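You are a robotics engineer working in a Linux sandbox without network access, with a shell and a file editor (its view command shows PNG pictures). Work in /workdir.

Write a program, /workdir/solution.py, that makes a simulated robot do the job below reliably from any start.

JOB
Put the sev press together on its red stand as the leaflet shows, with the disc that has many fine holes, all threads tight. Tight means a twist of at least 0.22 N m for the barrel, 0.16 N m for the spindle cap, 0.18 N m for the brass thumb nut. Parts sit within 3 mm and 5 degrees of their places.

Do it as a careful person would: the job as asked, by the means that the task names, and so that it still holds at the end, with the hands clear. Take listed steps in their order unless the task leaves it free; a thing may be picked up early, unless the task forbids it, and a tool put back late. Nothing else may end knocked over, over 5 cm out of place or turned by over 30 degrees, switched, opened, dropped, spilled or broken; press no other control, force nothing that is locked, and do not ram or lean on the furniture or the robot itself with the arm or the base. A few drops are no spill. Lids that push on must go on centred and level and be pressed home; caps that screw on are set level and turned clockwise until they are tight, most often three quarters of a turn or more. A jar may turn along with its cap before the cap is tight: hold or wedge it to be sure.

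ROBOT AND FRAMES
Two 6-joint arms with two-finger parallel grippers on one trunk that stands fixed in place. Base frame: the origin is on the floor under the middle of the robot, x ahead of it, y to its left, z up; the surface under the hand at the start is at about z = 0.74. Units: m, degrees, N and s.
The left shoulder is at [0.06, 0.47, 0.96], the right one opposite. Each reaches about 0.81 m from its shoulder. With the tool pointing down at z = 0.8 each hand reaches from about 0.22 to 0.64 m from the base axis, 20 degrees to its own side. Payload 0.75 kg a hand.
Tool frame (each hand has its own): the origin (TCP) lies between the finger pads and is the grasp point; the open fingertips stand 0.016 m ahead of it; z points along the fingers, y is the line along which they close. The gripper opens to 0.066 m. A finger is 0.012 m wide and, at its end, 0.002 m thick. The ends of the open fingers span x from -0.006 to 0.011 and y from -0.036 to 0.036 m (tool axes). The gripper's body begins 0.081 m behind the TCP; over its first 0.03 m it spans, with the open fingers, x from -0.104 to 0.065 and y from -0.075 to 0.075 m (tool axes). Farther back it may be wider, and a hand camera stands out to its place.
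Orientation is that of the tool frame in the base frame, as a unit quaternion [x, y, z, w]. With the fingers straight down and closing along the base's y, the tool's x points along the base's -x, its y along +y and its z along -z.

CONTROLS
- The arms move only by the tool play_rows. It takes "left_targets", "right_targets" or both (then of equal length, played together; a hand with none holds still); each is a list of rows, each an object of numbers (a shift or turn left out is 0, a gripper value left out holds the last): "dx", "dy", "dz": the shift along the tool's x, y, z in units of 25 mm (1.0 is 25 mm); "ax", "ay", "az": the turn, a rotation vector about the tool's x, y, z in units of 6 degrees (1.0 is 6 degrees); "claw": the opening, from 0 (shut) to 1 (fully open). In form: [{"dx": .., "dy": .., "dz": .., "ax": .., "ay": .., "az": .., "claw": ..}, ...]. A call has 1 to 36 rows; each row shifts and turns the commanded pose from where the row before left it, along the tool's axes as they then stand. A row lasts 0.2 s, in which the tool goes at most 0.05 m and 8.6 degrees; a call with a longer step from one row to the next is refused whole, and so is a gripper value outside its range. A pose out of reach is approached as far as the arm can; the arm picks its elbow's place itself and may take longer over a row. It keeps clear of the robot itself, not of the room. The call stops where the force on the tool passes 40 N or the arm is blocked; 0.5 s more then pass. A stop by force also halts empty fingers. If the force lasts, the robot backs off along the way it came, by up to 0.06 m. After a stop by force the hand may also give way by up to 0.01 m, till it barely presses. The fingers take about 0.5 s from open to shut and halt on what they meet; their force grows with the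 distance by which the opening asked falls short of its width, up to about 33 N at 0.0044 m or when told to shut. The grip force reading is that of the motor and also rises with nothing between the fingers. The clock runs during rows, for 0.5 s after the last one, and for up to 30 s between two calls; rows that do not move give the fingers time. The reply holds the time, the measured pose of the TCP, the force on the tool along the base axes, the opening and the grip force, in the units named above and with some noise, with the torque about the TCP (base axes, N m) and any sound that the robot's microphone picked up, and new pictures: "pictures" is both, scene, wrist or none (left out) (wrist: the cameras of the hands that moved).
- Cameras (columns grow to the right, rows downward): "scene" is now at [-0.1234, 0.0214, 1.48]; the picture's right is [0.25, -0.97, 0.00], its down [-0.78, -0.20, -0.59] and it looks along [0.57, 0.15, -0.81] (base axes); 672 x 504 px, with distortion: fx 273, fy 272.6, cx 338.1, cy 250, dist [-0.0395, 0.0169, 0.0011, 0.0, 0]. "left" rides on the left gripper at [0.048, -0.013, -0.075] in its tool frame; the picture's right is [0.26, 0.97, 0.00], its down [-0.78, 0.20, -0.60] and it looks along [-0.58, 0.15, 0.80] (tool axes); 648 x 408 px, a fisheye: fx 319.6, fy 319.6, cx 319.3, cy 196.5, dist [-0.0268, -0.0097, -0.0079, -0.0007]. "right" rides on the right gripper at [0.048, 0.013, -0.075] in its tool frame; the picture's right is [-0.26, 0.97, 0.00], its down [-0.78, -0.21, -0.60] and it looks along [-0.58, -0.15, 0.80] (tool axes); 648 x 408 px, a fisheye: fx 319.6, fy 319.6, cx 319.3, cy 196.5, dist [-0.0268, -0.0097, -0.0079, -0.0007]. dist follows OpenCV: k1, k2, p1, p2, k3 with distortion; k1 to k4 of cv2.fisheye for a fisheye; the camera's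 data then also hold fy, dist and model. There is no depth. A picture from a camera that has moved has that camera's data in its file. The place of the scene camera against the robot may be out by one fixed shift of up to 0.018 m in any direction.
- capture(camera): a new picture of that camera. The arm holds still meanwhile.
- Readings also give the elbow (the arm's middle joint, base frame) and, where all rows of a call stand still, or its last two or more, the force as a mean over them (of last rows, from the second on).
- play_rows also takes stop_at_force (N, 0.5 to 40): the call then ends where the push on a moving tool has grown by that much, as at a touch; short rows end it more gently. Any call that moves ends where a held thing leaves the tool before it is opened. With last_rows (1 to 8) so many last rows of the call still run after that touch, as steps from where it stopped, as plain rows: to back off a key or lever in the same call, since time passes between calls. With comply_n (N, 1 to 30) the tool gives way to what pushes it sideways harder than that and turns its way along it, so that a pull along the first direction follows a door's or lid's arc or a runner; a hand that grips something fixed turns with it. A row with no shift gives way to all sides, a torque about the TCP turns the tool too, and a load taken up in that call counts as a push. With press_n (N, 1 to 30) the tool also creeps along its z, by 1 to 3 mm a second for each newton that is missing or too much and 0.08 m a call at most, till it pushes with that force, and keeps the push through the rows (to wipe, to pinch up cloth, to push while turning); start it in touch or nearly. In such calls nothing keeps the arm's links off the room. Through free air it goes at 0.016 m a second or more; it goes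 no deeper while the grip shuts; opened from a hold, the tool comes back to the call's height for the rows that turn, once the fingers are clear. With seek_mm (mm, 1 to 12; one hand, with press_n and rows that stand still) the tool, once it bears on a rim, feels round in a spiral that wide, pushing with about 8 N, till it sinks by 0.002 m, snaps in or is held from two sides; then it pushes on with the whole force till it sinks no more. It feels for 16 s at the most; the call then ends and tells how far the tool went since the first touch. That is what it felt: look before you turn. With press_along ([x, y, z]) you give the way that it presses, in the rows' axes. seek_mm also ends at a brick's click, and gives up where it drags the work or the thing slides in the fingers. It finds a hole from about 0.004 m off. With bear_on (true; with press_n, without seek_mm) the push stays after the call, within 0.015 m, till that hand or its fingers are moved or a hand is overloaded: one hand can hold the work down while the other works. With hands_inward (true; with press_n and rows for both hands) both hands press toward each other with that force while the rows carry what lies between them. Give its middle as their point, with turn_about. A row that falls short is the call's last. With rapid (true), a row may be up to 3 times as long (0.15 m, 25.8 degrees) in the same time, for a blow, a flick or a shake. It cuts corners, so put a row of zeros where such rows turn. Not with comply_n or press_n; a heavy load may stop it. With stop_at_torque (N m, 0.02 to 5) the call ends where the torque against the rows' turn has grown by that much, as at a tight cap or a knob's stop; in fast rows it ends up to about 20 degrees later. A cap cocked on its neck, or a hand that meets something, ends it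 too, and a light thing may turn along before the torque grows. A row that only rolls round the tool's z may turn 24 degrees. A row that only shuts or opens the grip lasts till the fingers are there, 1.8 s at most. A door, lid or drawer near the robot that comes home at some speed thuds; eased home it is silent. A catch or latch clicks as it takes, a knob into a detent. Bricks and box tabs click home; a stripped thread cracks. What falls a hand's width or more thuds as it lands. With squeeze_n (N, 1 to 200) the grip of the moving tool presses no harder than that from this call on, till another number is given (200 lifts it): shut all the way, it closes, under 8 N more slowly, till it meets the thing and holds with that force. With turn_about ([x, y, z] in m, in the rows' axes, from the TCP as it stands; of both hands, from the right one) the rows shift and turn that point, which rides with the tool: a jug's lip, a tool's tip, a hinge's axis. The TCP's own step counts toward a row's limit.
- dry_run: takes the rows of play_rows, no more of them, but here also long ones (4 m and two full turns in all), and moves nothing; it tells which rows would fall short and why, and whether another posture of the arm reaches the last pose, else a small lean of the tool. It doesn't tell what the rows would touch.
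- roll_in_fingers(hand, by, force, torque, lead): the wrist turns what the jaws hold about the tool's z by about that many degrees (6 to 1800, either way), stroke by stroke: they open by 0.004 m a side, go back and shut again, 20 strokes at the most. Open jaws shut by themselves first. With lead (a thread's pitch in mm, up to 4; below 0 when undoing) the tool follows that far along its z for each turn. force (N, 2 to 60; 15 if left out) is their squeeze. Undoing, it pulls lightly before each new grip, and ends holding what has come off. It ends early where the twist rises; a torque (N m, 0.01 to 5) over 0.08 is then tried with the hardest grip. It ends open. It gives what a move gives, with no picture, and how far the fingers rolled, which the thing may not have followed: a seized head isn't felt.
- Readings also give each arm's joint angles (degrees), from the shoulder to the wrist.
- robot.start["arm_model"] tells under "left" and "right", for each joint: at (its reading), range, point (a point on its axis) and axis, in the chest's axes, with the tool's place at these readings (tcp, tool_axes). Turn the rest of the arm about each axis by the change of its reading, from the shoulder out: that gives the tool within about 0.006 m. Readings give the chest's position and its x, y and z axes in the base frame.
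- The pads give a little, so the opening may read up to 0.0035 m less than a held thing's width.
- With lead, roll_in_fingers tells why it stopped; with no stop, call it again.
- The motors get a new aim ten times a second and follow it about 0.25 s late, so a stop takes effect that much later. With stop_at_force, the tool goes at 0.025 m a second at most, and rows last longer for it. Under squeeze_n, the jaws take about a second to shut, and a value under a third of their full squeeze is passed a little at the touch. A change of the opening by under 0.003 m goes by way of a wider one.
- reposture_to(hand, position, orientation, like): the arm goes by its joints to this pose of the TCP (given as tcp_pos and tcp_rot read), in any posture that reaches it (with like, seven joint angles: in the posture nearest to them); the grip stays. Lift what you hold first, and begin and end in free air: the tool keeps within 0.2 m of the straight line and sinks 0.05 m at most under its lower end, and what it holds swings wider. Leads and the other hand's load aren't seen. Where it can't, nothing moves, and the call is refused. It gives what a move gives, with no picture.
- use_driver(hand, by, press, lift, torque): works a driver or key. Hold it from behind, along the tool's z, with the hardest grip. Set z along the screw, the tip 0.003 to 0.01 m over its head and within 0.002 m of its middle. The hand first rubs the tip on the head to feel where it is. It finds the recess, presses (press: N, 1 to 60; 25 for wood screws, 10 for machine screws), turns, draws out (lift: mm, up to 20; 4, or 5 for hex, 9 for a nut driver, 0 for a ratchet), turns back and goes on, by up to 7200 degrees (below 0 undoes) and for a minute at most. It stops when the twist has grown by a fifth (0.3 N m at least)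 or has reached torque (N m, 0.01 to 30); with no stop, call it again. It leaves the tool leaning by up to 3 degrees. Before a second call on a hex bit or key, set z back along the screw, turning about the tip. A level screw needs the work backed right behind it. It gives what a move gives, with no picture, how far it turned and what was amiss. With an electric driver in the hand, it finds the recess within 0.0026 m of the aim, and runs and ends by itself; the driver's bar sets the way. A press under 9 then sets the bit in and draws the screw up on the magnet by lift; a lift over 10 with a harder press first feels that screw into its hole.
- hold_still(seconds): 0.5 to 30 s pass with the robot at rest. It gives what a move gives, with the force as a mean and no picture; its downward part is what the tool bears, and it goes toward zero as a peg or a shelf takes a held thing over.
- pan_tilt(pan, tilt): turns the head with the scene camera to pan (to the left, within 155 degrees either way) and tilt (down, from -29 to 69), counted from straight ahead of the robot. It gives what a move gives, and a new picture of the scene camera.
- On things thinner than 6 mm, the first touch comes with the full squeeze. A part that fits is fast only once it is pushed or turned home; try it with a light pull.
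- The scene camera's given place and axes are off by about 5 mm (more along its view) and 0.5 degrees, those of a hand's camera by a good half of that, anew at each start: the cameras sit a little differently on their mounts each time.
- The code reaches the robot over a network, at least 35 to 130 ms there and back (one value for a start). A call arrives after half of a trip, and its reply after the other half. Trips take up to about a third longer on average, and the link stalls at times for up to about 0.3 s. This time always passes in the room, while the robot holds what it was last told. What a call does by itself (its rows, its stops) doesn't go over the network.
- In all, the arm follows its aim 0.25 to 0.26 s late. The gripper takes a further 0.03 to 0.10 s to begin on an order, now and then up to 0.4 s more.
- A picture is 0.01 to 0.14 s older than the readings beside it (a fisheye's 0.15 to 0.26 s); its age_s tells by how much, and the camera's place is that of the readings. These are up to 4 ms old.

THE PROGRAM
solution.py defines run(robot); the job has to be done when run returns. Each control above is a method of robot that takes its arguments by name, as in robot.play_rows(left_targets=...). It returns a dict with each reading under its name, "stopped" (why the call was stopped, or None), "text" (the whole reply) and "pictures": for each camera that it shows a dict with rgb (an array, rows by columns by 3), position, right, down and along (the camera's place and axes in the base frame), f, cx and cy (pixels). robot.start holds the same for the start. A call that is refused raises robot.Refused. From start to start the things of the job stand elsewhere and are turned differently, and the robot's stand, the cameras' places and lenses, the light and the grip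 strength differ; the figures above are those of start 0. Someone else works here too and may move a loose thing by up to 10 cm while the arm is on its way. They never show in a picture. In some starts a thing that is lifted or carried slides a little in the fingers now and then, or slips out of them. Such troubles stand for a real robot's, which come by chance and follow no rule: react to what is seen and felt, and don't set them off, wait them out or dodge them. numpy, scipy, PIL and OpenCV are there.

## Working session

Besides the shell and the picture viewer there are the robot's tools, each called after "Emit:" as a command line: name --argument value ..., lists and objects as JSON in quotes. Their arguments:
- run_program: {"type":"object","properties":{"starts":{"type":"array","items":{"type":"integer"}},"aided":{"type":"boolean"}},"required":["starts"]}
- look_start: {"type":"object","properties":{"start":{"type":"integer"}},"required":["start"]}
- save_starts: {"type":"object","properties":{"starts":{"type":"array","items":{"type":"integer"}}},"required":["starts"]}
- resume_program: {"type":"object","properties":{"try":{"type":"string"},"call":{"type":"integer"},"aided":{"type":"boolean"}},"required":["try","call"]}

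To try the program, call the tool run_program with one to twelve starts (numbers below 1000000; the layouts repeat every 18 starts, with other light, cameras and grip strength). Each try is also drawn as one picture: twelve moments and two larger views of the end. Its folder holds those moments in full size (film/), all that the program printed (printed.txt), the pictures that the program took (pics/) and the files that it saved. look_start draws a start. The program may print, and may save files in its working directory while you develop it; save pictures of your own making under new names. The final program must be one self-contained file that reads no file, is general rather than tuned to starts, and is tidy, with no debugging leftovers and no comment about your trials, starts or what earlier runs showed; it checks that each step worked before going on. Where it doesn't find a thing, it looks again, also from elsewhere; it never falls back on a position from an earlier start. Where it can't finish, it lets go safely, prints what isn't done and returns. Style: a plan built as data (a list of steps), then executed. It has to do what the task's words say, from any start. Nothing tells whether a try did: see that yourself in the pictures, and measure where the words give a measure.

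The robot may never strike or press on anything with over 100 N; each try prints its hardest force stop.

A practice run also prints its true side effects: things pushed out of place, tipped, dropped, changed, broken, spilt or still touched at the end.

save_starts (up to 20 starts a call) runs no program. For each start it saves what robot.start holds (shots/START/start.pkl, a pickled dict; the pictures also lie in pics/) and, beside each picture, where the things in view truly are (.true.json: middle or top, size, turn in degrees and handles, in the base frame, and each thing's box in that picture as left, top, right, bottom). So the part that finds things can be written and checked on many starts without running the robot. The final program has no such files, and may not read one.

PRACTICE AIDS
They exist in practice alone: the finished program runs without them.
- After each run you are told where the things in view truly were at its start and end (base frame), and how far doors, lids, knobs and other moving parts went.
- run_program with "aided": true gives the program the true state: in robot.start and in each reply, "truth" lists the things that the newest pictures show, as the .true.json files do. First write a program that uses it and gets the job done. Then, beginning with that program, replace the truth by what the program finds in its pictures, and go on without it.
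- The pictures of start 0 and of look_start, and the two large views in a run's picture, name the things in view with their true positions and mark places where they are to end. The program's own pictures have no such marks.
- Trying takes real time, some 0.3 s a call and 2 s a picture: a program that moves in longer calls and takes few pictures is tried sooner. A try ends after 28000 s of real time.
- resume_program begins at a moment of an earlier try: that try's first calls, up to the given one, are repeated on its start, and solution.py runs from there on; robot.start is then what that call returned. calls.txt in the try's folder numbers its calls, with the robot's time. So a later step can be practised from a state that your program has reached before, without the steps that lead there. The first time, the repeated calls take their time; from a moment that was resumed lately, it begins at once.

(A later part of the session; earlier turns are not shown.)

```bash
cd /workdir; cat src/6_handling.py
```

```text
# ---------------------------------------------------------------- picking up and setting down

PINCH = shift(0.0028, 0, 0.0126)
TIP = shift(0.004, 0, 0.0156)
TILTS = range(-40, 41, 10)


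@dataclass
class Grip:
    """A way to take a part: its pose in the hand, the kind of that hold, and the openings."""
    arm: Arm
    name: str
    hold: np.ndarray
    kind: tuple
    width: float
    opening: float
    effort: float

    def tool(self, pose):
        return pose @ inv(self.hold)


def stretch(arm, tools):
    """For one pose of the tool or many: 0 while the arm is at ease, 1 at the end of its reach."""
    share = norm((tools @ np.r_[arm.chain.wrist, 1])[..., :3] - arm.chain.shoulder, axis=-1) / arm.chain.length
    return np.maximum(0, (share - 0.86) / (0.978 - 0.86)) ** 2


def pinches(name, pose):
    """The point, the directions of shutting and the width for taking the part as it lies."""
    part, axis = PARTS[name], pose[:3, 2]
    point = moved(pose, np.array(part.pinch) * MM)
    if lean(pose) > 25:
        point[2] = max(point[2], moved(pose, corners(name))[:, 2].min() + 9 * MM)
    if 25 < lean(pose) < 155 and part.thick:
        return middle(name, pose) + (part.width / 2 - 6) * MM * Z, [axis, -axis], part.thick * MM
    if 25 < lean(pose) < 155:
        return point, [np.cross(axis, Z), np.cross(Z, axis)], part.width * MM
    return point, [(pose @ turn(Z, yaw))[:3, 1] for yaw in part.closings or range(0, 360, 15)], part.width * MM


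def holds(name, pose, tilts=TILTS, cants=(0,), ends=(0,)):
    """The kind and the hold of each way to take the part as it lies.

    The hand tilts about the line of shutting and cants across it; it can take the handle by its ends, -1 and 1.
    Holds of one kind serve alike at the press.
    """
    point, directions, width = pinches(name, pose)
    finger_points = hand_points(round(width / MM))[:-len(PALM_POINTS)]
    for (index, across), tilt, cant, end in product(enumerate(directions), tilts, cants, ends):
        level = turn(Z, heading(across) - 90) @ turn(X, 90 - angle(across, Z) + cant)
        tool = shift(*point + end * 44 * MM * pose[:3, 0]) @ level @ turn(Y, tilt) @ DOWN @ inv(PINCH)
        depth = moved(pose, corners(name))[:, 2].min() - moved(tool, finger_points)[:, 2].min()
        tool = shift(z=np.clip(depth + 0.4 * MM, 0, 4 * MM)) @ tool
        yield (tilt, index * (PARTS[name].alike == 360)), inv(tool) @ pose


def tallness(name):
    """How far the hand must draw back to be clear of the part."""
    return 0.045 + extent(name)[1][2] - PARTS[name].pinch[2] * MM


class Handler(Finder):
    """Picks parts up and sets them down."""

    def effort(self, arm, tool, opening, name):
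        """How awkward it is to have the hand at this pose round the part, and to draw it back from there."""
        if stretch(arm, tool) > 1 or not arm.can_lift(tool, PARTS[name].mass):
            return np.inf
        postures = [arm.chain.posture(tool @ shift(z=-back)) for back in (0, 0.03)]
        if any(joints is None or self.room(arm, joints, opening, [name]) < 0 for joints in postures):
            return np.inf
        beside_base = off_base(moved(tool, hand_points(round(opening / MM)))) - 8 * MM
        beside = self.distance(moved(tool, PALM_POINTS), self.mounted, min(beside_base, 0.03))
        if beside < 8 * MM:
            return np.inf
        cramped = max(0, 1 - self.room(arm, postures[0], opening + 6 * MM, [name]) / (3 * MM)) + 0.03 / beside - 1
        return stretch(arm, tool) + cramped + 0.4 * (postures[0][5] / np.pi) ** 2 + (lean(tool @ DOWN) / 45) ** 2

    def margin(self, tool, name, width):
        """By how many mm the fingers open wider than the part, to go down the middle of the gaps beside it."""
        def free(margin):
            return self.clearance(moved(tool, hand_points(round(width / MM) + margin)), [name]) > 0

        return max([10, *takewhile(free, range(8, 29, 4))]) / 2

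    def grips(self, arm, name, pose, *ways):
        """The possible grips of the part at this pose, the easiest first."""
        width, found = pinches(name, pose)[2], []
        for kind, hold in holds(name, pose, *ways):
            tool, palm = pose @ inv(hold), moved(inv(hold), PALM_POINTS)
            above = tool @ shift(z=-tallness(name))
            if (min(solid.distance(palm).min() for solid in SHAPES[name]) > 10 * MM
                    and stretch(arm, above) < 0.95 and arm.chain.posture(above) is not None):
                margin = self.margin(tool, name, width)
                opening = min(OPEN, width + margin * MM)
                effort = self.effort(arm, tool, opening, name) + (14 - margin) / 10
                found += [Grip(arm, name, hold, kind, width, opening, effort)] if effort < np.inf else []
        return sorted(found, key=lambda grip: grip.effort)

    def pick(self, grip):
        arm, name = grip.arm, grip.name
        self.hover(grip)
        self.confirm(name, arm.look())
        arm.slide(grip.tool(self.places[name]) @ shift(z=-min(0.035, tallness(name) - 0.03)), rest=2)
        self.confirm(name, arm.look())
        self.take(grip)
        arm.slide(shift(z=0.03) @ arm.pose(), rest=2)
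        self.check_load(arm)

    def hover(self, grip):
        self.park(self.other(grip.arm))
        self.travel(grip.arm, grip.tool(self.places[grip.name]) @ shift(z=-tallness(grip.name)))

    def take(self, grip):
        """Lowers the fingers round the part, a little to one side if they land on something, and shuts them."""
        arm, name = grip.arm, grip.name
        aim = shift(z=-1.5 * MM * (name == "disc")) @ grip.tool(self.places[name])
        arm.grip(grip.opening)
        for aside in (0, 2, -2):
            tool = aim @ shift(y=aside * MM)
            arm.settle(tool @ shift(z=(inv(tool) @ arm.pose())[2, 3] - 2 * abs(aside) * MM), MM, 4)
            left = self.advance(arm, tool, -tool[:3, 2], (16, 11, 7, 4, 1))
            if left < (4 if arm.push() > TOUCH else 6):
                if arm.push() < TOUCH:
                    arm.settle(tool, 0.8 * MM, 3)
                self.shut_on(arm, name, grip.width, grip.hold)
                return
        raise Trouble(f"the fingers met something before they were round the {name}")

    def shut_on(self, arm, name, width, hold):
        """Shuts the fingers, which centre the part and square it up to the hold that was meant."""
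        arm.grip(0)
        if abs(arm.reading("width") + MM - width) > 3.5 * MM:
            arm.grip(width + 12 * MM)
            raise Trouble(f"the fingers missed the {name}")
        arm.load, arm.width = name, arm.reading("width")
        arm.hold = nudged(hold, between(hold, inv(arm.pose()) @ self.places.pop(name)) * (1, 0, 1, 0, 1, 0))

    def advance(self, arm, tool, back, distances):
        """Nears the pose from the side that back points to, by way of the distances (mm), till the hand touches.

        Returns the distance that is left.
        """
        def left():
            return between(tool, arm.pose())[:3] @ back / MM

        for distance in distances:
            if distance < left() + 1:
                move = arm.slide if left() - distance > 8 else arm.creep
                if move(shift(*(back * distance * MM)) @ tool) or arm.push() > TOUCH:
                    break
        return left()

    def withdraw(self, arm, distance):
        arm.slide(arm.pose() @ shift(z=-distance))
        arm.grip(OPEN)

    def feel_load(self, arm):
        """Tells by the opening whether the part has slipped: right out, or to where the fingers caught it again."""
        name = arm.load
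        if arm.slipped():
            arm.load, arm.width, pose = None, arm.reading("width"), arm.pose() @ arm.hold
            if arm.width > 3 * MM:
                sunk = [shift(z=-depth) @ pose for depth in np.arange(0, extent(name)[1][2], 3 * MM)]
                found = search([arm.look()], SHAPES[name], sunk, 6 * MM, 2 * MM, LOOSE)
                arm.load, arm.hold = name, inv(arm.pose()) @ found.pose
                raise Trouble(f"the {name} slid far in the fingers")
            spot = middle(name, pose)
            self.places[name] = shift(*spot[:2], self.floors(spot[None])[0])
            raise Trouble(f"the {name} slipped out of the fingers")

    def check_load(self, arm):
        """Sees whether the part is still in the fingers, and how it sits there."""
        self.feel_load(arm)
        view, shape = arm.look(), SHAPES[arm.load]
        place, view.place = view.place, arm.mount
        others = [(other, inv(arm.pose()) @ at) for other, at in self.around(arm.load, arm.pose() @ arm.hold)]

        def fitted(start, leeway, reaches):
            return sighting([view], shape, fit([view], shape, start, leeway, reaches, others), others)

        found = steady = fitted(arm.hold, np.r_[1.2 * MM, 0.6 * MM, 0.3 * MM, 0.1 * DEG, 0.1 * DEG, 2 * DEG], WIDE[2:])
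        down, lopsided = -arm.pose()[2, :3], abs(arm.hold[0, 3]) > 0.03 and arm.load in ("pan", "handle")
        leeway = np.r_[0.5 * MM, 0.3 * MM, 3 * MM, 0.1 * DEG, (8 if lopsided else 0.1) * DEG, 0.5 * DEG]
        for slide, droop in product((0, 3 * MM, 6 * MM), (0, 15, 30) if lopsided else (0,)):
            sag = PINCH @ turn(Y, -np.copysign(droop, arm.hold[0, 3])) @ inv(PINCH) @ shift(*slide * down)
            slid = fitted(sag @ arm.hold, leeway, WIDE)
            sunk = between(arm.hold, slid.pose)[:3] @ down
            if sunk > MM and slid.share > max(found.share, steady.share + 0.12) and slid.seen > steady.seen:
                found = slid
        if arm.load == "handle":  # it may have lain more aslant than it seemed
            askew = fitted(arm.hold, np.r_[5 * MM, 0.6 * MM, 4 * MM, 0.1 * DEG, 5 * DEG, 2 * DEG], (26, *WIDE))
            found = askew if askew.share > found.share + 0.15 else found
        arm.hold, view.place, view.riders[-1] = found.pose, place, (shape, inv(arm.mount) @ found.pose)
        if found.share < PARTS[arm.load].shows - 0.25:
            raise Trouble(f"the {arm.load} sits askew in the fingers")
        return view

    def release(self, arm, gap=14 * MM):
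        self.places[arm.load], arm.load = arm.pose() @ arm.hold, None
        arm.grip(arm.reading("width") + gap)

    def before_stand(self, points):
        """How far the points are from the place that the pan needs on its way in."""
        return norm((points - moved(self.places["stand"], -0.13 * Y))[..., :2], axis=-1)

    def free_spots(self, name):
        """Level places among the things on the table, each with a cost for being hemmed in."""
        feet = np.vstack([moved(pose, corners(other))[:, :2] for other, pose in self.places.items()])
        spots = np.array(list(product(np.arange(0.285, 0.56, 0.015), np.arange(-0.21, 0.6, 0.015), [1])))
        spots = spots[(spots @ ConvexHull(feet).equations.T).max(1) < -10 * MM]
        if "pan" not in (name, *self.mounted):
            spots = spots[self.before_stand(spots) > 0.12]
        spots[:, 2] = self.floors(spots)
        loose = PARTS.keys() & self.places.keys() - {name}
        for spot in spots[spots[:, 2] < TABLE + 5 * MM]:
            column = spot + np.outer((0.02, 0.1, 0.2), Z)
            if self.clearance(spot[None] + 0.025 * Z, [name]) > 0.023:
                yield spot, 0.05 / self.distance(column, loose, 0.09) + 0.2 / self.distance(column, ["stand", *self.mounted], 0.15)

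    def fits_at(self, name, goal):
        outline = moved(goal, part_points(name))
        wider = np.vstack([outline + (x, y, 3 * MM) for x, y in product((-0.009, 0.009), repeat=2)])
        rims = [moved(pose, SHAPES[other][0].edges(Z, 4 * MM)[0]) for other, pose in self.places.items() if "tray" in other]
        rims = [moved(inv(goal), rim[rim[:, 2] > TABLE + 5 * MM]) for rim in rims]
        return (self.clearance(wider, [name]) > 2 * MM
                and all(solid.distance(rim).min() > 8 * MM for rim in rims for solid in SHAPES[name]))

    def layings(self, grip, pose, spots):
        """Poses, with their costs, in which the gripped part could be laid down, as nearly upright as it gets."""
        name, tool = grip.name, grip.tool(pose)
        kinds, next_holds = zip(*holds(name, np.eye(4)))
        next_tools = inv(np.array(next_holds))
        drawbacks = [abs(kind[0]) / 12 + self.drawbacks[name, kind] / 3 for kind in kinds]
        axis = np.cross(pose[:3, 2], Z) + 1e-9 * X if lean(pose) < 155 else -np.copysign(1, grip.kind[0]) * tool[:3, 1]
        for rest in [0, *(rest for rest in (15, 30, 50, 70, 90) if rest < lean(pose) - 35), lean(pose)]:
            tipped = frame((turn(axis / norm(axis), lean(pose) - rest) @ pose)[:3, :3], 0)
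            tipped = shift(*-middle(name, tipped)[:2], -moved(tipped, corners(name))[:, 2].min()) @ tipped
            drop = max(0, MM - moved(grip.tool(tipped), hand_points(round(grip.opening / MM) + 4))[:, 2].min())
            if drop < 4 * MM:
                for (spot, hemmed), yaw in product(spots, range(0, 360, 30)):
                    goal = shift(*spot + drop * Z) @ turn(Z, yaw) @ tipped
                    tool = grip.tool(goal)
                    away = wrapped(heading(tool[:3, 1]) - 90 - heading(spot - grip.arm.chain.shoulder))
                    cost = np.min(stretch(self.worker, goal @ next_tools) + drawbacks) + stretch(grip.arm, tool)
                    yield cost + hemmed + grip.effort + rest / 8 + drop / (4 * MM) + 0.4 * (away / 180) ** 2, grip, goal
                return

    def can_lay(self, grip, goal):
        arm, above = grip.arm, shift(z=0.04) @ grip.tool(goal)
        return (stretch(arm, above) < 0.9 and arm.chain.posture(above) is not None and self.fits_at(grip.name, goal)
                and self.effort(arm, grip.tool(goal), grip.opening + 4 * MM, grip.name) < np.inf)

    def best_laying(self, grips, pose):
        """The grip and the resting pose, if any, that leave the part upright and best within the working arm's reach."""
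        spots = list(self.free_spots(grips[0].name)) if grips else []
        offers = sorted((offer for grip in grips for offer in self.layings(grip, pose, spots)), key=lambda offer: offer[0])
        tried = []
        for cost, grip, goal in offers:
            if all(norm(between(goal, other) / slack(40, 40, 40, 40)) > 1 for *_, other in tried) and self.can_lay(grip, goal):
                next_grips = self.grips(self.worker, grip.name, goal, (-40, -20, -10, 0, 10, 20, 40))
                efforts = [one.effort for one in next_grips if self.drawbacks[one.name, one.kind] < 5]
                effort = min(efforts + [9 * (lean(goal) < 1)])
                tried.append((cost + 2 * effort, grip, goal))
                if effort < 0.8 or len(tried) == 8:
                    break
        return min(tried, key=lambda offer: offer[0], default=(np.inf, None, None))[1:]

    def lay_down(self, arm, goal):
        name = arm.load
        self.travel(arm, shift(z=0.03) @ goal @ inv(arm.hold))
        with suppress(Trouble):
            self.check_load(arm)
        if arm.load:
            self.advance(arm, goal @ inv(arm.hold), Z, (12, 5, 2, 0, -1.5))
            self.release(arm)
            upright = shift(*middle(name, goal)[:2], moved(goal, corners(name))[:, 2].min()) @ turn(Z, heading(goal[:3, 0]))
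            self.places[name] = upright if 10 < lean(goal) < 80 else goal
        self.withdraw(arm, tallness(name))

    def move_nearer(self, name, then=None):
        """Stands the part up, if it has fallen, and lays it where the working hand can take it well: now, or then."""
        for ways in ([], [(-15, 0, 15), (-1, 0, 1) if name == "handle" else (0,)]):
            easiest = {}
            for arm in self.arms:
                for grip in self.grips(arm, name, self.places[name], (-46, *TILTS, 46), *ways):
                    easiest.setdefault((arm, grip.kind, round(grip.hold[0, 2]), round(grip.hold[1, 2])), grip)
            grip, goal = (then or self).best_laying(list(easiest.values()), self.places[name])
            if grip:
                self.pick(grip)
                self.lay_down(grip.arm, goal)
                return
        raise Trouble(f"the {name} lies where no hand can move it from")

    def make_room(self):
        """Moves the parts that will be hard to get at once the press towers beside them."""
        for name in sorted(self.places.keys() & {"piston", "cap", "handle", "nut"}):
            then, pose = copy(self), self.places[name]
            then.places, then.mounted = {**self.places, "tower": self.places["stand"]}, [*self.mounted, "tower"]
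            now, later = (min((grip.effort for arm in self.arms for grip in cell.grips(arm, name, pose)), default=9)
                          for cell in (self, then))
            if later > now + 2:
                self.locate(name)
                self.move_nearer(name, then)

    def fetch(self, name, effort_at_press):
        """Gets the part into a hand that reaches the press with it, in a grip that suits its place there."""
        kinds = dict(holds(name, np.eye(4)))
        for self.worker in self.arms:
            later = {kind: effort_at_press(hold) for kind, hold in kinds.items()}
            if min(later.values()) < np.inf:
                break
        else:
            raise Trouble(f"no hand gets the {name} to its place")
        self.drawbacks.update({(name, kind): min(later[kind] - min(later.values()), 20) for kind in kinds})
        for bearable in (1.6, 3.5, 9, 9):
            self.locate(name)
            grips = self.grips(self.worker, name, self.places[name]) if lean(self.places[name]) < 20 else []
            grip = min(grips, key=lambda one: one.effort + later[one.kind], default=None)
            if grip and grip.effort + self.drawbacks[name, grip.kind] < bearable:
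                self.pick(grip)
                return self.worker
            self.move_nearer(name)
        raise Trouble(f"the {name} can't be taken so that it goes into the press")

    def let_go(self, arm):
        """After a trouble: lays down what the hand holds, and clears the hand."""
        with suppress(Trouble):
            self.feel_load(arm)
        if arm.load and arm.load not in self.turned:
            grip = Grip(arm, arm.load, arm.hold, (0, 0), arm.width, min(OPEN, arm.width + 12 * MM), 0)
            grip, goal = self.best_laying([grip], arm.pose() @ arm.hold)
            with suppress(Trouble):
                if grip:
                    self.lay_down(arm, goal)
            self.feel_load(arm)
            self.advance(arm, arm.pose(), Z, range(-5, -300, -5) if arm.load else ())
        if arm.load:
            self.release(arm)
            self.withdraw(arm, 0.1)
        elif self.room(arm, arm.joints()) < 0.03:
            self.withdraw(arm, 0.05)
        else:
            arm.grip(OPEN)
```

```bash
cd /workdir; cat src/7_mounting.py src/8_plan.py
```

```text
# ---------------------------------------------------------------- mounting

THREAD = 6 * MM  # how far each of the three threads runs
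PLAY = 2.8       # mm by which a part may be seen off its seat
FELT = 0.08      # N m from which the hand feels that something resists its turning
KEY_PLAY = 11    # degrees that the handle turns to either side on its square


class Fitter(Handler):
    """Mounts the parts on the stand."""

    def seat(self, step, yaw=0.0):
        return self.places["stand"] @ shift(z=step.seat * MM) @ turn(Z, yaw)

    def offset(self, step):
        """The pose of the step's part relative to its seat."""
        return inv(self.seat(step)) @ self.places.get(step.part, np.eye(4))

    # ---- the pan

    def way_in(self, step, hold):
        """The effort of the easiest way for the pan to slide in, and the poses along it, relative to its seat."""
        arm, offers = self.worker, [(np.inf, [])]
        blind = hold[0, 3] > 0  # the camera then has the stand behind it
        for side, yaw, height in product((0, -35, 35), (0, -30, 30, -60, 60, -85, 85), (12, 20)):
            way = [shift(side * MM * out ** 2, -y * MM, height * MM) @ turn(Z, yaw * out)
                   for y, out in ((106, 1), (85, 0.9), (60, 0.65), (30, 0.3), (5, 0))]
            poses = [self.seat(step) @ pose for pose in [shift(z=0.07) @ way[0], *way]]
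            free = self.clearance(np.vstack([moved(pose, part_points("pan")) for pose in poses]), ["pan", "stand"])
            if free > 6 * MM and all(stretch(arm, pose @ inv(hold)) < 0.9 for pose in poses):
                cost = abs(side) / 100 + abs(yaw) / 100 + height / 40 + 0.012 / free + 1.5 * blind
                if cost < min(offer[0] for offer in offers):
                    efforts = [self.effort(arm, pose @ inv(hold), 0.02, "pan") for pose in [*poses, self.seat(step)]]
                    offers.append((cost + max(efforts), way))
        return min(offers, key=lambda offer: offer[0])

    def slide_in(self, step):
        if norm(self.offset(step)[:3, 3]) < 0.02:
            self.take_again(step)
        else:
            self.carry_in(step)
        arm = self.worker
        for height in (5, 1.2):
            arm.settle(self.seat(step) @ shift(z=height * MM) @ inv(arm.hold), 0.6 * MM)
        self.feel_load(arm)
        self.release(arm)
        self.withdraw(arm, 0.06)

    def take_again(self, step):
        """Takes a part that lies almost in its place."""
        if self.measure(step).share < LIKELY:
            self.locate(step.part)
            raise Trouble(f"the {step.part} was not where it was left")
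        self.take_easiest([grip for arm in self.arms for grip in self.grips(arm, step.part, self.places[step.part])])

    def take_easiest(self, grips):
        grip = min(grips, key=lambda one: one.effort, default=None)
        if not grip or grip.effort == np.inf:
            raise Trouble("no hand gets at the part")
        self.worker = grip.arm
        self.hover(grip)
        self.take(grip)

    def put_right(self, step):
        if not self.inspect(step):
            self.slide_in(step)

    def carry_in(self, step):
        for name in ("barrel", "piston", "cap"):
            if name in self.places and self.before_stand(self.places[name][:3, 3]) < 0.09:
                self.locate(name)
                self.move_nearer(name)
        arm = self.fetch("pan", lambda hold: self.way_in(step, hold)[0])
        hold, way = arm.hold, self.way_in(step, arm.hold)[1]
        if not way:
            raise Trouble("the pan has no way in")

        def tool(pose):
            return self.seat(step) @ pose @ inv(arm.hold)

        self.approach(step, lambda: tool(shift(z=0.065) @ way[0]))
        passed = []
        try:
            for pose in way:
                if norm(between(hold, arm.hold)[:3]) > 6 * MM:
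                    raise Trouble("the pan has slid in the fingers")
                passed.append(arm.pose())
                if arm.slide(tool(pose), 0.008, rest=2):
                    raise Trouble("the pan is stuck on its way in")
                if self.align(step, widely=pose is way[0]) > 8 * MM:
                    raise Trouble("the stand has been moved")
        except Trouble:
            for pose in reversed(passed):
                arm.slide(pose)
            raise

    # ---- parts that come from above

    def align(self, step, widely=True):
        """One look at the load and the press together; returns how far the press was off."""
        return self.find_press([self.check_load(self.worker)], (step.seat + step.entry) * MM, widely=widely)

    def approach(self, step, tool):
        """Carries the part to the pose that the function gives, and follows the press if it has been moved."""
        for _ in range(3):
            self.travel(self.worker, tool())
            if self.align(step) < 8 * MM:
                return
        raise Trouble("the press doesn't stay in its place")

    def from_above(self, step, hold, yaws):
        """The effort and the turn with which a part in this hold is best brought to its seat."""
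        offers = []
        for yaw in yaws:
            tool = shift(z=(step.entry + 5) * MM) @ self.seat(step, yaw) @ inv(hold)
            if stretch(self.worker, shift(z=0.025) @ tool) < 0.9:
                offers.append((self.effort(self.worker, tool, PARTS[step.part].width * MM, step.part), yaw))
        return min(offers, default=(np.inf, 0))

    def bring_over(self, step, choose):
        """Fetches the part and holds it just over its entry, turned as the function chooses; returns that turn."""
        arm = self.fetch(step.part, lambda hold: choose(hold)[0])
        effort, yaw = choose(arm.hold)[:2]
        if effort == np.inf:
            raise Trouble(f"the {step.part} sits badly in the fingers")

        def tool(height):
            return shift(z=(step.entry + height) * MM) @ self.seat(step, yaw) @ inv(arm.hold)

        self.approach(step, lambda: tool(25))
        arm.slide(tool(9), rest=2)
        if self.align(step) > 4 * MM:
            arm.slide(tool(9), rest=2)
            self.align(step)
        arm.settle(tool(4), 0.5 * MM)
        return yaw

    def touch_down(self, step, yaw, home, deepest=-6, twists=(0,)):
        """Lowers the part, and tries round about where it catches, till it is within home (mm) of its seat."""
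        arm = self.worker
        around = [radius * turn(Z, bearing)[:2, 0]
                  for radius, apart in ((0, 360), (1.1, 72), (2.2, 45)) for bearing in range(0, 360, apart)]
        for offset, twist in sorted(product(around, twists), key=lambda guess: norm([*guess[0], guess[1] / 14]))[:24]:
            tool = shift(*offset * MM) @ self.seat(step, yaw + twist) @ inv(arm.hold)
            height = between(tool, arm.pose())[2] / MM + 2.5 * (arm.push() > TOUCH)
            arm.settle(shift(z=height * MM) @ tool, 0.5 * MM, 5)
            if self.advance(arm, tool, Z, [*np.arange(height - 1.8, deepest, -1.8), deepest]) < home:
                self.feel_load(arm)
                return
        arm.slide(shift(z=0.04) @ arm.pose())
        raise Trouble(f"the {step.part} doesn't go in")

    def lay_in(self, step):
        yaw = self.bring_over(step, lambda hold: self.from_above(step, hold, range(0, 360, 60)))
        self.touch_down(step, yaw, 3)
        self.release(self.worker)
        self.withdraw(self.worker, 0.04)

    def key_on(self, step):
        views = self.close_views(self.seat(step)[:3, 3], 25, 0.12, self.left)
        spindle = SHAPES["cap"][2:]
        for view in views:
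            view.place = self.places["cap"] @ inv(fit([view], spindle, self.places["cap"], slack(3, 1, 0.01, 0.01))) @ view.place
        self.places["cap"] = best_turn(views, SHAPES["cap"], SQUARE, self.places["cap"], range(0, 90, 2))
        square = wrapped(heading((inv(self.places["stand"]) @ self.places["cap"])[:3, 0]), 90)
        yaw = self.bring_over(step, lambda hold: self.from_above(step, hold, square + np.arange(0, 360, 90)))
        self.touch_down(step, yaw, 3.5, twists=(0, -14, 14, -32, 32))
        self.feel_square()
        self.centre_on_square()

    def off_square(self, pose):
        """By how many degrees a handle at this pose is turned from the middle of its play."""
        return wrapped(heading(pose[:3, 0]) - heading(self.places["cap"][:3, 0]), 90)

    def feel_square(self):
        """Turns the held handle till it bears on the spindle's square, which tells better than pictures how that stands."""
        arm = self.worker
        for _ in range(2 * KEY_PLAY):
            if self.nudge_round(1.5) > 2 * FELT and self.nudge_round(0.2) > 2 * FELT:
                self.places["cap"] = spun(self.places["cap"], self.off_square(arm.pose() @ arm.hold) + KEY_PLAY)
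                return

    def centre_on_square(self):
        """Turns the held handle to the middle of its play, with too little force to undo a thread, and lets go."""
        arm = self.worker
        for _ in range(2 * KEY_PLAY):
            off = self.off_square(arm.pose() @ arm.hold)
            if abs(off) < 1 or np.sign(off) * (self.nudge_round(np.clip(0.7 * off, -2, 2)) + WRIST_FRICTION) > 3 * FELT:
                break
        self.release(arm)
        self.withdraw(arm, 0.05)

    def square_up(self, step):
        """Takes the handle by one end and sets it straight, if it has crept round under the loose nut."""
        name, arm, grips = step.part, self.worker, []
        if not self.inspect(step):
            raise Trouble(f"the {name} is not on its square")
        off = self.off_square(self.places[name])
        if abs(off) > 2.5:
            for kind, hold in holds(name, self.places[name], ends=(-1, 1)):
                tools = [spun(self.places[name], yaw) @ inv(hold) @ shift(z=-back) for yaw, back in product((0, -off), (0, 0.025))]
                effort = sum(self.effort(arm, tool, 35 * MM, name) for tool in tools)
                grips += [Grip(arm, name, hold, kind, 19 * MM, 35 * MM, effort)] if effort < np.inf else []
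        if grips:
            self.take_easiest(grips)
            self.turned[name] = 0
            self.centre_on_square()

    def drop_in(self, step):
        """Lets go of a part in a hole that is too narrow for the fingers to follow it to the bottom."""
        arm = self.worker
        yaw = self.bring_over(step, lambda hold: self.from_above(step, hold, range(0, 360, 20)))
        tool = self.seat(step, yaw) @ inv(arm.hold)
        hand = moved(tool, hand_points(round(arm.width / MM) + 5))
        heights = takewhile(lambda height: self.clearance(hand + height * MM * Z) > 1.5 * MM, np.arange(step.entry + 9, 0, -0.5))
        lowest = min(heights, default=step.entry + 9)
        inside = max(lowest, step.entry - 10)
        self.touch_down(step, yaw, inside + 4, inside)
        self.advance(arm, shift(z=between(arm.pose(), tool)[2]) @ arm.pose(), Z, np.arange(lowest, inside, 4)[::-1])
        self.feel_load(arm)
        self.release(arm, 5 * MM)
        arm.slide(shift(z=0.04) @ arm.pose(), 0.008)
        arm.grip(OPEN)

    def drop_flat(self, step):
        """Drops the disc in; if it is wedged aslant in the ring, presses its high edge down with the fingertips."""
        arm, offset = self.worker, self.offset(step)
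        if norm(offset[:3, 3]) > 0.01 or lean(offset) < 10:
            self.drop_in(step)
            return
        edge = moved(self.places[step.part], 0.023 * Y)
        tools = [shift(*edge) @ turn(Z, yaw) @ turn(Y, tilt) @ DOWN @ inv(TIP)
                 for yaw, tilt in product(range(0, 360, 30), TILTS)]
        tool = min(tools, key=lambda one: self.effort(arm, shift(z=0.01) @ one, MM, step.part))
        self.travel(arm, shift(z=0.04) @ tool)
        arm.grip(0)
        arm.settle(shift(z=0.01) @ tool, 0.6 * MM)
        self.advance(arm, tool, Z, range(6, -int(0.4 * lean(offset)), -2))
        arm.slide(shift(z=0.04) @ arm.pose())
        arm.grip(OPEN)

    # ---- threads

    def stroke(self, step, hold):
        """The effort, first turn and length of the longest clockwise stroke that the arm can give a part in this hold."""
        arm, runs, last = self.worker, [[]], None
        for yaw in range(720, 0, -15):
            tool = shift(z=step.entry * MM) @ self.seat(step, yaw) @ inv(hold)
            joints = arm.chain.posture(tool) if stretch(arm, shift(z=0.025) @ tool) < 0.85 else None
            if joints is not None and self.room(arm, joints, OPEN, [step.part, "stand", *self.mounted]) < 15 * MM:
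                joints = None
            if joints is None or last is None or np.abs(joints - last).max() > 40 * DEG:
                runs.append([])
            runs[-1].append(yaw)
            last = joints
        run = max(runs, key=len)
        length = min(run[0] - run[-1], 300 / (1 + lean(hold @ DOWN) / 18))
        return (450 / length if length > 50 else np.inf), (run[0] + run[-1] + length) / 2, length

    def screw_on(self, step):
        """Starts the part on its thread, then takes it anew in the best grip for turning, and tightens it."""
        name = step.part
        if name not in self.turned:
            self.touch_down(step, self.bring_over(step, lambda hold: self.stroke(step, hold)), step.entry / 2 + 3.3)
            self.turned[name] = 0
            self.run_down(step, self.stroke(step, self.worker.hold)[2])
            self.release(self.worker)
            self.withdraw(self.worker, tallness(name))
        arm = self.worker
        hold = min(dict(holds(name, np.eye(4))).values(), key=lambda one: self.stroke(step, one)[0])
        tool = self.on_thread(step, self.stroke(step, hold)[1]) @ inv(hold)
        self.travel(arm, arm.chain.within_reach(tool @ shift(z=-tallness(name))))
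        arm.slide(tool @ shift(z=-0.025))
        arm.settle(tool @ shift(z=-0.025), MM)
        arm.slide(tool, 0.005, rest=2)
        self.tighten(step, hold)
        self.withdraw(arm, tallness(name))

    def on_thread(self, step, yaw):
        """Where the part is by the turns that it has had."""
        return shift(z=THREAD * max(0, 1 - self.turned[step.part] / (step.turns * 360))) @ self.seat(step, yaw)

    def regrip(self, step, yaw, hold):
        """Centres the open hand on the part that sits on its thread, and shuts it."""
        arm, name = self.worker, step.part
        self.find_press([arm.look()], (step.seat + PARTS[name].pinch[2]) * MM,
                        [(SHAPES[name], self.on_thread(step, yaw))], widely=False)
        self.places[name] = self.on_thread(step, yaw)
        arm.settle(self.places[name] @ inv(hold), 0.6 * MM, 12)
        self.shut_on(arm, name, PARTS[name].width * MM, hold)

    def tighten(self, step, hold):
        """Turns the part, grip by grip, till it has borne more than its twist in two grips, and by enough in all.

        What is enough shrinks from grip to grip, since weak fingers slip at little more than that twist.
        """
        arm, name = self.worker, step.part
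        _, first, length = self.stroke(step, hold)
        begun, torque, surplus = self.turned[name], 0, []
        last = step.turns * 360 - step.loose if step.loose else np.inf
        while self.turned[name] < (step.turns + 3) * 360 and len(surplus) < 18:
            used = self.turned[name] - begun
            if used > length - 30:
                arm.trace([shift(z=3 * MM * (part > 0)) @ self.on_thread(step, first - part) @ inv(hold)
                           for part in np.linspace(used, 0, int(used / 8) + 2)], rest=2)
                begun, used = self.turned[name], 0
            self.regrip(step, first - used, hold)
            torque = self.run_down(step, min(length - used, last - self.turned[name]), torque > FELT)
            self.release(arm)
            surplus += [max(0, torque - step.twist)] if torque > FELT else []
            tight = np.count_nonzero(surplus) > 1 and sum(surplus) > 0.22 - 0.012 * len(surplus)
            if tight or self.turned[name] > last - 30:
                return
        raise Trouble(f"the {name} doesn't get tight")

    def held_yaw(self, step):
        return heading((inv(self.seat(step)) @ self.worker.pose() @ self.worker.hold)[:3, 0])

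    def run_down(self, step, length, resists=False):
        """One clockwise stroke, by small steps near the thread's end; returns the torque that the part bore."""
        arm, name, torque = self.worker, step.part, 0
        end = self.turned[name] + length
        while torque < FELT and not self.squeezed_out():
            free, yaw = step.turns * 360 - 60 - self.turned[name], self.held_yaw(step)
            if end - self.turned[name] < (8 if free > 10 else 30):
                break
            if (resists or self.twist(step, min(np.clip(free, 10, 60), end - self.turned[name]))
                    or arm.torque() > (step.twist if free > 10 else FELT)):
                torque, resists = self.wind_up(step.twist + 0.14), False
            self.turned[name] += wrapped(yaw - self.held_yaw(step))
        return torque

    def squeezed_out(self):
        """True if the part has rolled to the edge of the pads."""
        return self.worker.reading("width") < self.worker.width - 1.5 * MM

    def twist(self, step, by):
        """Turns the held part clockwise about the axis of the press; tells whether a torque stopped the hand."""
        arm, yaw = self.worker, self.held_yaw(step)
        height = between(self.seat(step), arm.pose() @ arm.hold)[2] + np.clip((arm.push() - 7) / 6, -0.7, 0.7) * MM
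        height = np.clip(height, *between(self.seat(step), self.on_thread(step, 0))[2] + np.array([-2, 0.5]) * MM)
        stopped = arm.trace([shift(z=height) @ self.seat(step, yaw - part) @ inv(arm.hold)
                             for part in np.linspace(0, by, int(by / 5) + 2)[1:]], stop_at_torque=0.25)
        self.feel_load(arm)
        return stopped

    def nudge_round(self, degrees):
        """Moves the aim a little clockwise about the held part's axis; returns the torque."""
        arm = self.worker
        arm.play(rows_between(np.eye(4), arm.hold @ turn(Z, -degrees) @ inv(arm.hold)) + [{"dx": 0.0}] * 2)
        self.feel_load(arm)
        return arm.torque()

    def wind_up(self, enough):
        """Turns the held part on till the torque is enough or has stopped growing; returns what it has twice borne."""
        torques = [self.nudge_round(1), self.nudge_round(0.3)]
        while sorted(torques)[-2] < enough and len(torques) - np.argmax(torques) < 5 and not self.squeezed_out():
            torques.append(self.nudge_round(np.clip((enough - torques[-1]) / 0.04, 0.3, 1.8)))
        return sorted(torques)[-2]

    # ---- checking

    def measure(self, step):
        """Looks at the press from several sides and finds the part against it."""
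        name, shape = step.part, SHAPES[step.part]
        yaw = heading(self.offset(step)[:3, 0])
        target = moved(self.seat(step), PARTS[name].pinch[2] * MM * Z)
        views = self.close_views(target, step.slant, 0.19, self.left, step.views)
        self.find_press(views, target[2] - TABLE, [(shape, self.seat(step, yaw))])
        seat = self.seat(step, yaw)
        press = self.press(seat)
        for view in views:
            view.place = seat @ inv(fit([view], press, seat, slack(1, 1, 0.3, 0.3), others=[(shape, seat)])) @ view.place
        if name == "piston":  # down in the barrel, only its stem shows plainly
            press, shape = press + shape[:1], shape[1:]
        others, yaws = [(press, seat)], range(-24, 25, 4) if name == "handle" else [0]
        seated = search(views, shape, [spun(seat, yaw) for yaw in yaws], 0, MM, LEVEL, others=others)
        loose = sighting(views, shape, fit(views, shape, seat, LOOSE, WIDE, others), others)
        found = loose if loose.share > seated.share + 0.15 else seated
        if name == "disc":  # brass in brass, it shows better by its holes than by its edge
            plane = plane_of_holes(views, seat)
            found = Sighting(plane, MANY / LIKELY, holes(views, plane))
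        self.places[name] = found.pose if found.share > LIKELY else seat
        return found

    def inspect(self, step, play=PLAY):
        """True if the part is seen to sit within the play (mm) of its place."""
        found = self.measure(step)
        seat = self.seat(step, 0 if step.part == "pan" else heading(self.offset(step)[:3, 0]))
        up = shift(z=PARTS[step.part].pinch[2] * MM)
        error = between(seat @ up, found.pose @ up)
        sits = found.share > LIKELY and norm(error[:3] * (1, 1, 0.6)) < play * MM and norm(error[3:]) < 4 * DEG
        if sits and step.part != "pan":
            self.places[step.part] = seat
        return sits

    def fell_into_place(self, step):
        """After a trouble near the press: looks whether the part is there, and tells whether it needs nothing more."""
        if norm(self.offset(step)[:2, 3]) > 0.06 or step.part == "pan":
            return False
        if step.turns and self.measure(step).share < LIKELY:
            self.turned.pop(step.part, None)
        return not step.turns and self.inspect(step)

    def carry_out(self, step):
        """Does the step and checks it, beginning anew after any trouble."""
        self.mounted = [name for name in self.mounted if name != step.part]
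        for attempt in range(8):
            try:
                for arm in self.arms if attempt else []:
                    self.let_go(arm)
                if attempt or not self.mounted:
                    self.locate_press()
                if step.first and attempt < 3:
                    step.first(self)
                if not (attempt and self.fell_into_place(step)):
                    step.mount(self, step)
                    if not self.inspect(step, min(PLAY, step.play + 0.4 * attempt)):
                        raise Trouble(f"the {step.part} doesn't sit right")
                self.mounted.append(step.part)
                return
            except (Trouble, self.robot.Refused) as trouble:
                print(f"Trouble: {trouble}; trying again.")
        raise Trouble(f"the {step.part} could not be mounted")

    def get_ready(self):
        for _ in range(3):
            with suppress(Trouble):
                self.find_furnishings()
                if self.calibrate():
                    self.survey()
                    return
        raise Trouble("the stand can't be made out")

# ---------------------------------------------------------------- the plan

@dataclass(frozen=True)
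class Step:
    """One picture of the leaflet, or a last touch."""
    part: str
    mount: Callable
    seat: float         # mm from the stand's foot to the part's foot
    entry: float = 0    # mm over its seat at which the part begins to go in
    turns: float = 0    # of its thread
    twist: float = 0    # N m that make it tight
    loose: float = 0    # degrees short of the thread's end at which it is left for now, if it is
    views: int = 2      # pictures in which it is checked afterwards
    slant: float = 35   # degrees from the vertical at which they are taken
    first: Callable = None  # what had best be done before it
    play: float = PLAY  # mm off its seat from which a first mounting is done over


PLAN = [
    Step("pan", Fitter.slide_in, seat=8, views=4, play=1.8),
    Step("ring", Fitter.lay_in, seat=66, entry=6),
    Step("disc", Fitter.drop_flat, seat=70, entry=14, slant=20),
    Step("barrel", Fitter.screw_on, seat=72, entry=10, turns=3, twist=0.22, first=Fitter.make_room),
    Step("piston", Fitter.drop_in, seat=72, entry=88, slant=8),
    Step("cap", Fitter.screw_on, seat=149, entry=11, turns=3, twist=0.16),
    Step("handle", Fitter.key_on, seat=215.8, entry=17),
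    Step("nut", Fitter.screw_on, seat=227, entry=9, turns=6, twist=0.18, loose=60),
    Step("handle", Fitter.square_up, seat=215.8),
    Step("nut", Fitter.screw_on, seat=227, entry=9, turns=6, twist=0.18),
    Step("pan", Fitter.put_right, seat=8, views=3),
]


def run(robot):
    fitter = Fitter(robot)
    try:
        fitter.get_ready()
        for step in PLAN:
            fitter.carry_out(step)
        print("The sev press is put together.")
    except (Trouble, robot.Refused) as trouble:
        missing = dict.fromkeys(step.part for step in PLAN if step.part not in fitter.mounted)
        print(f"Giving up: {trouble}. Not mounted: {', '.join(missing)}.")
    for arm in fitter.arms:
        with suppress(Trouble, robot.Refused):
            fitter.let_go(arm)
            fitter.park(arm)
```

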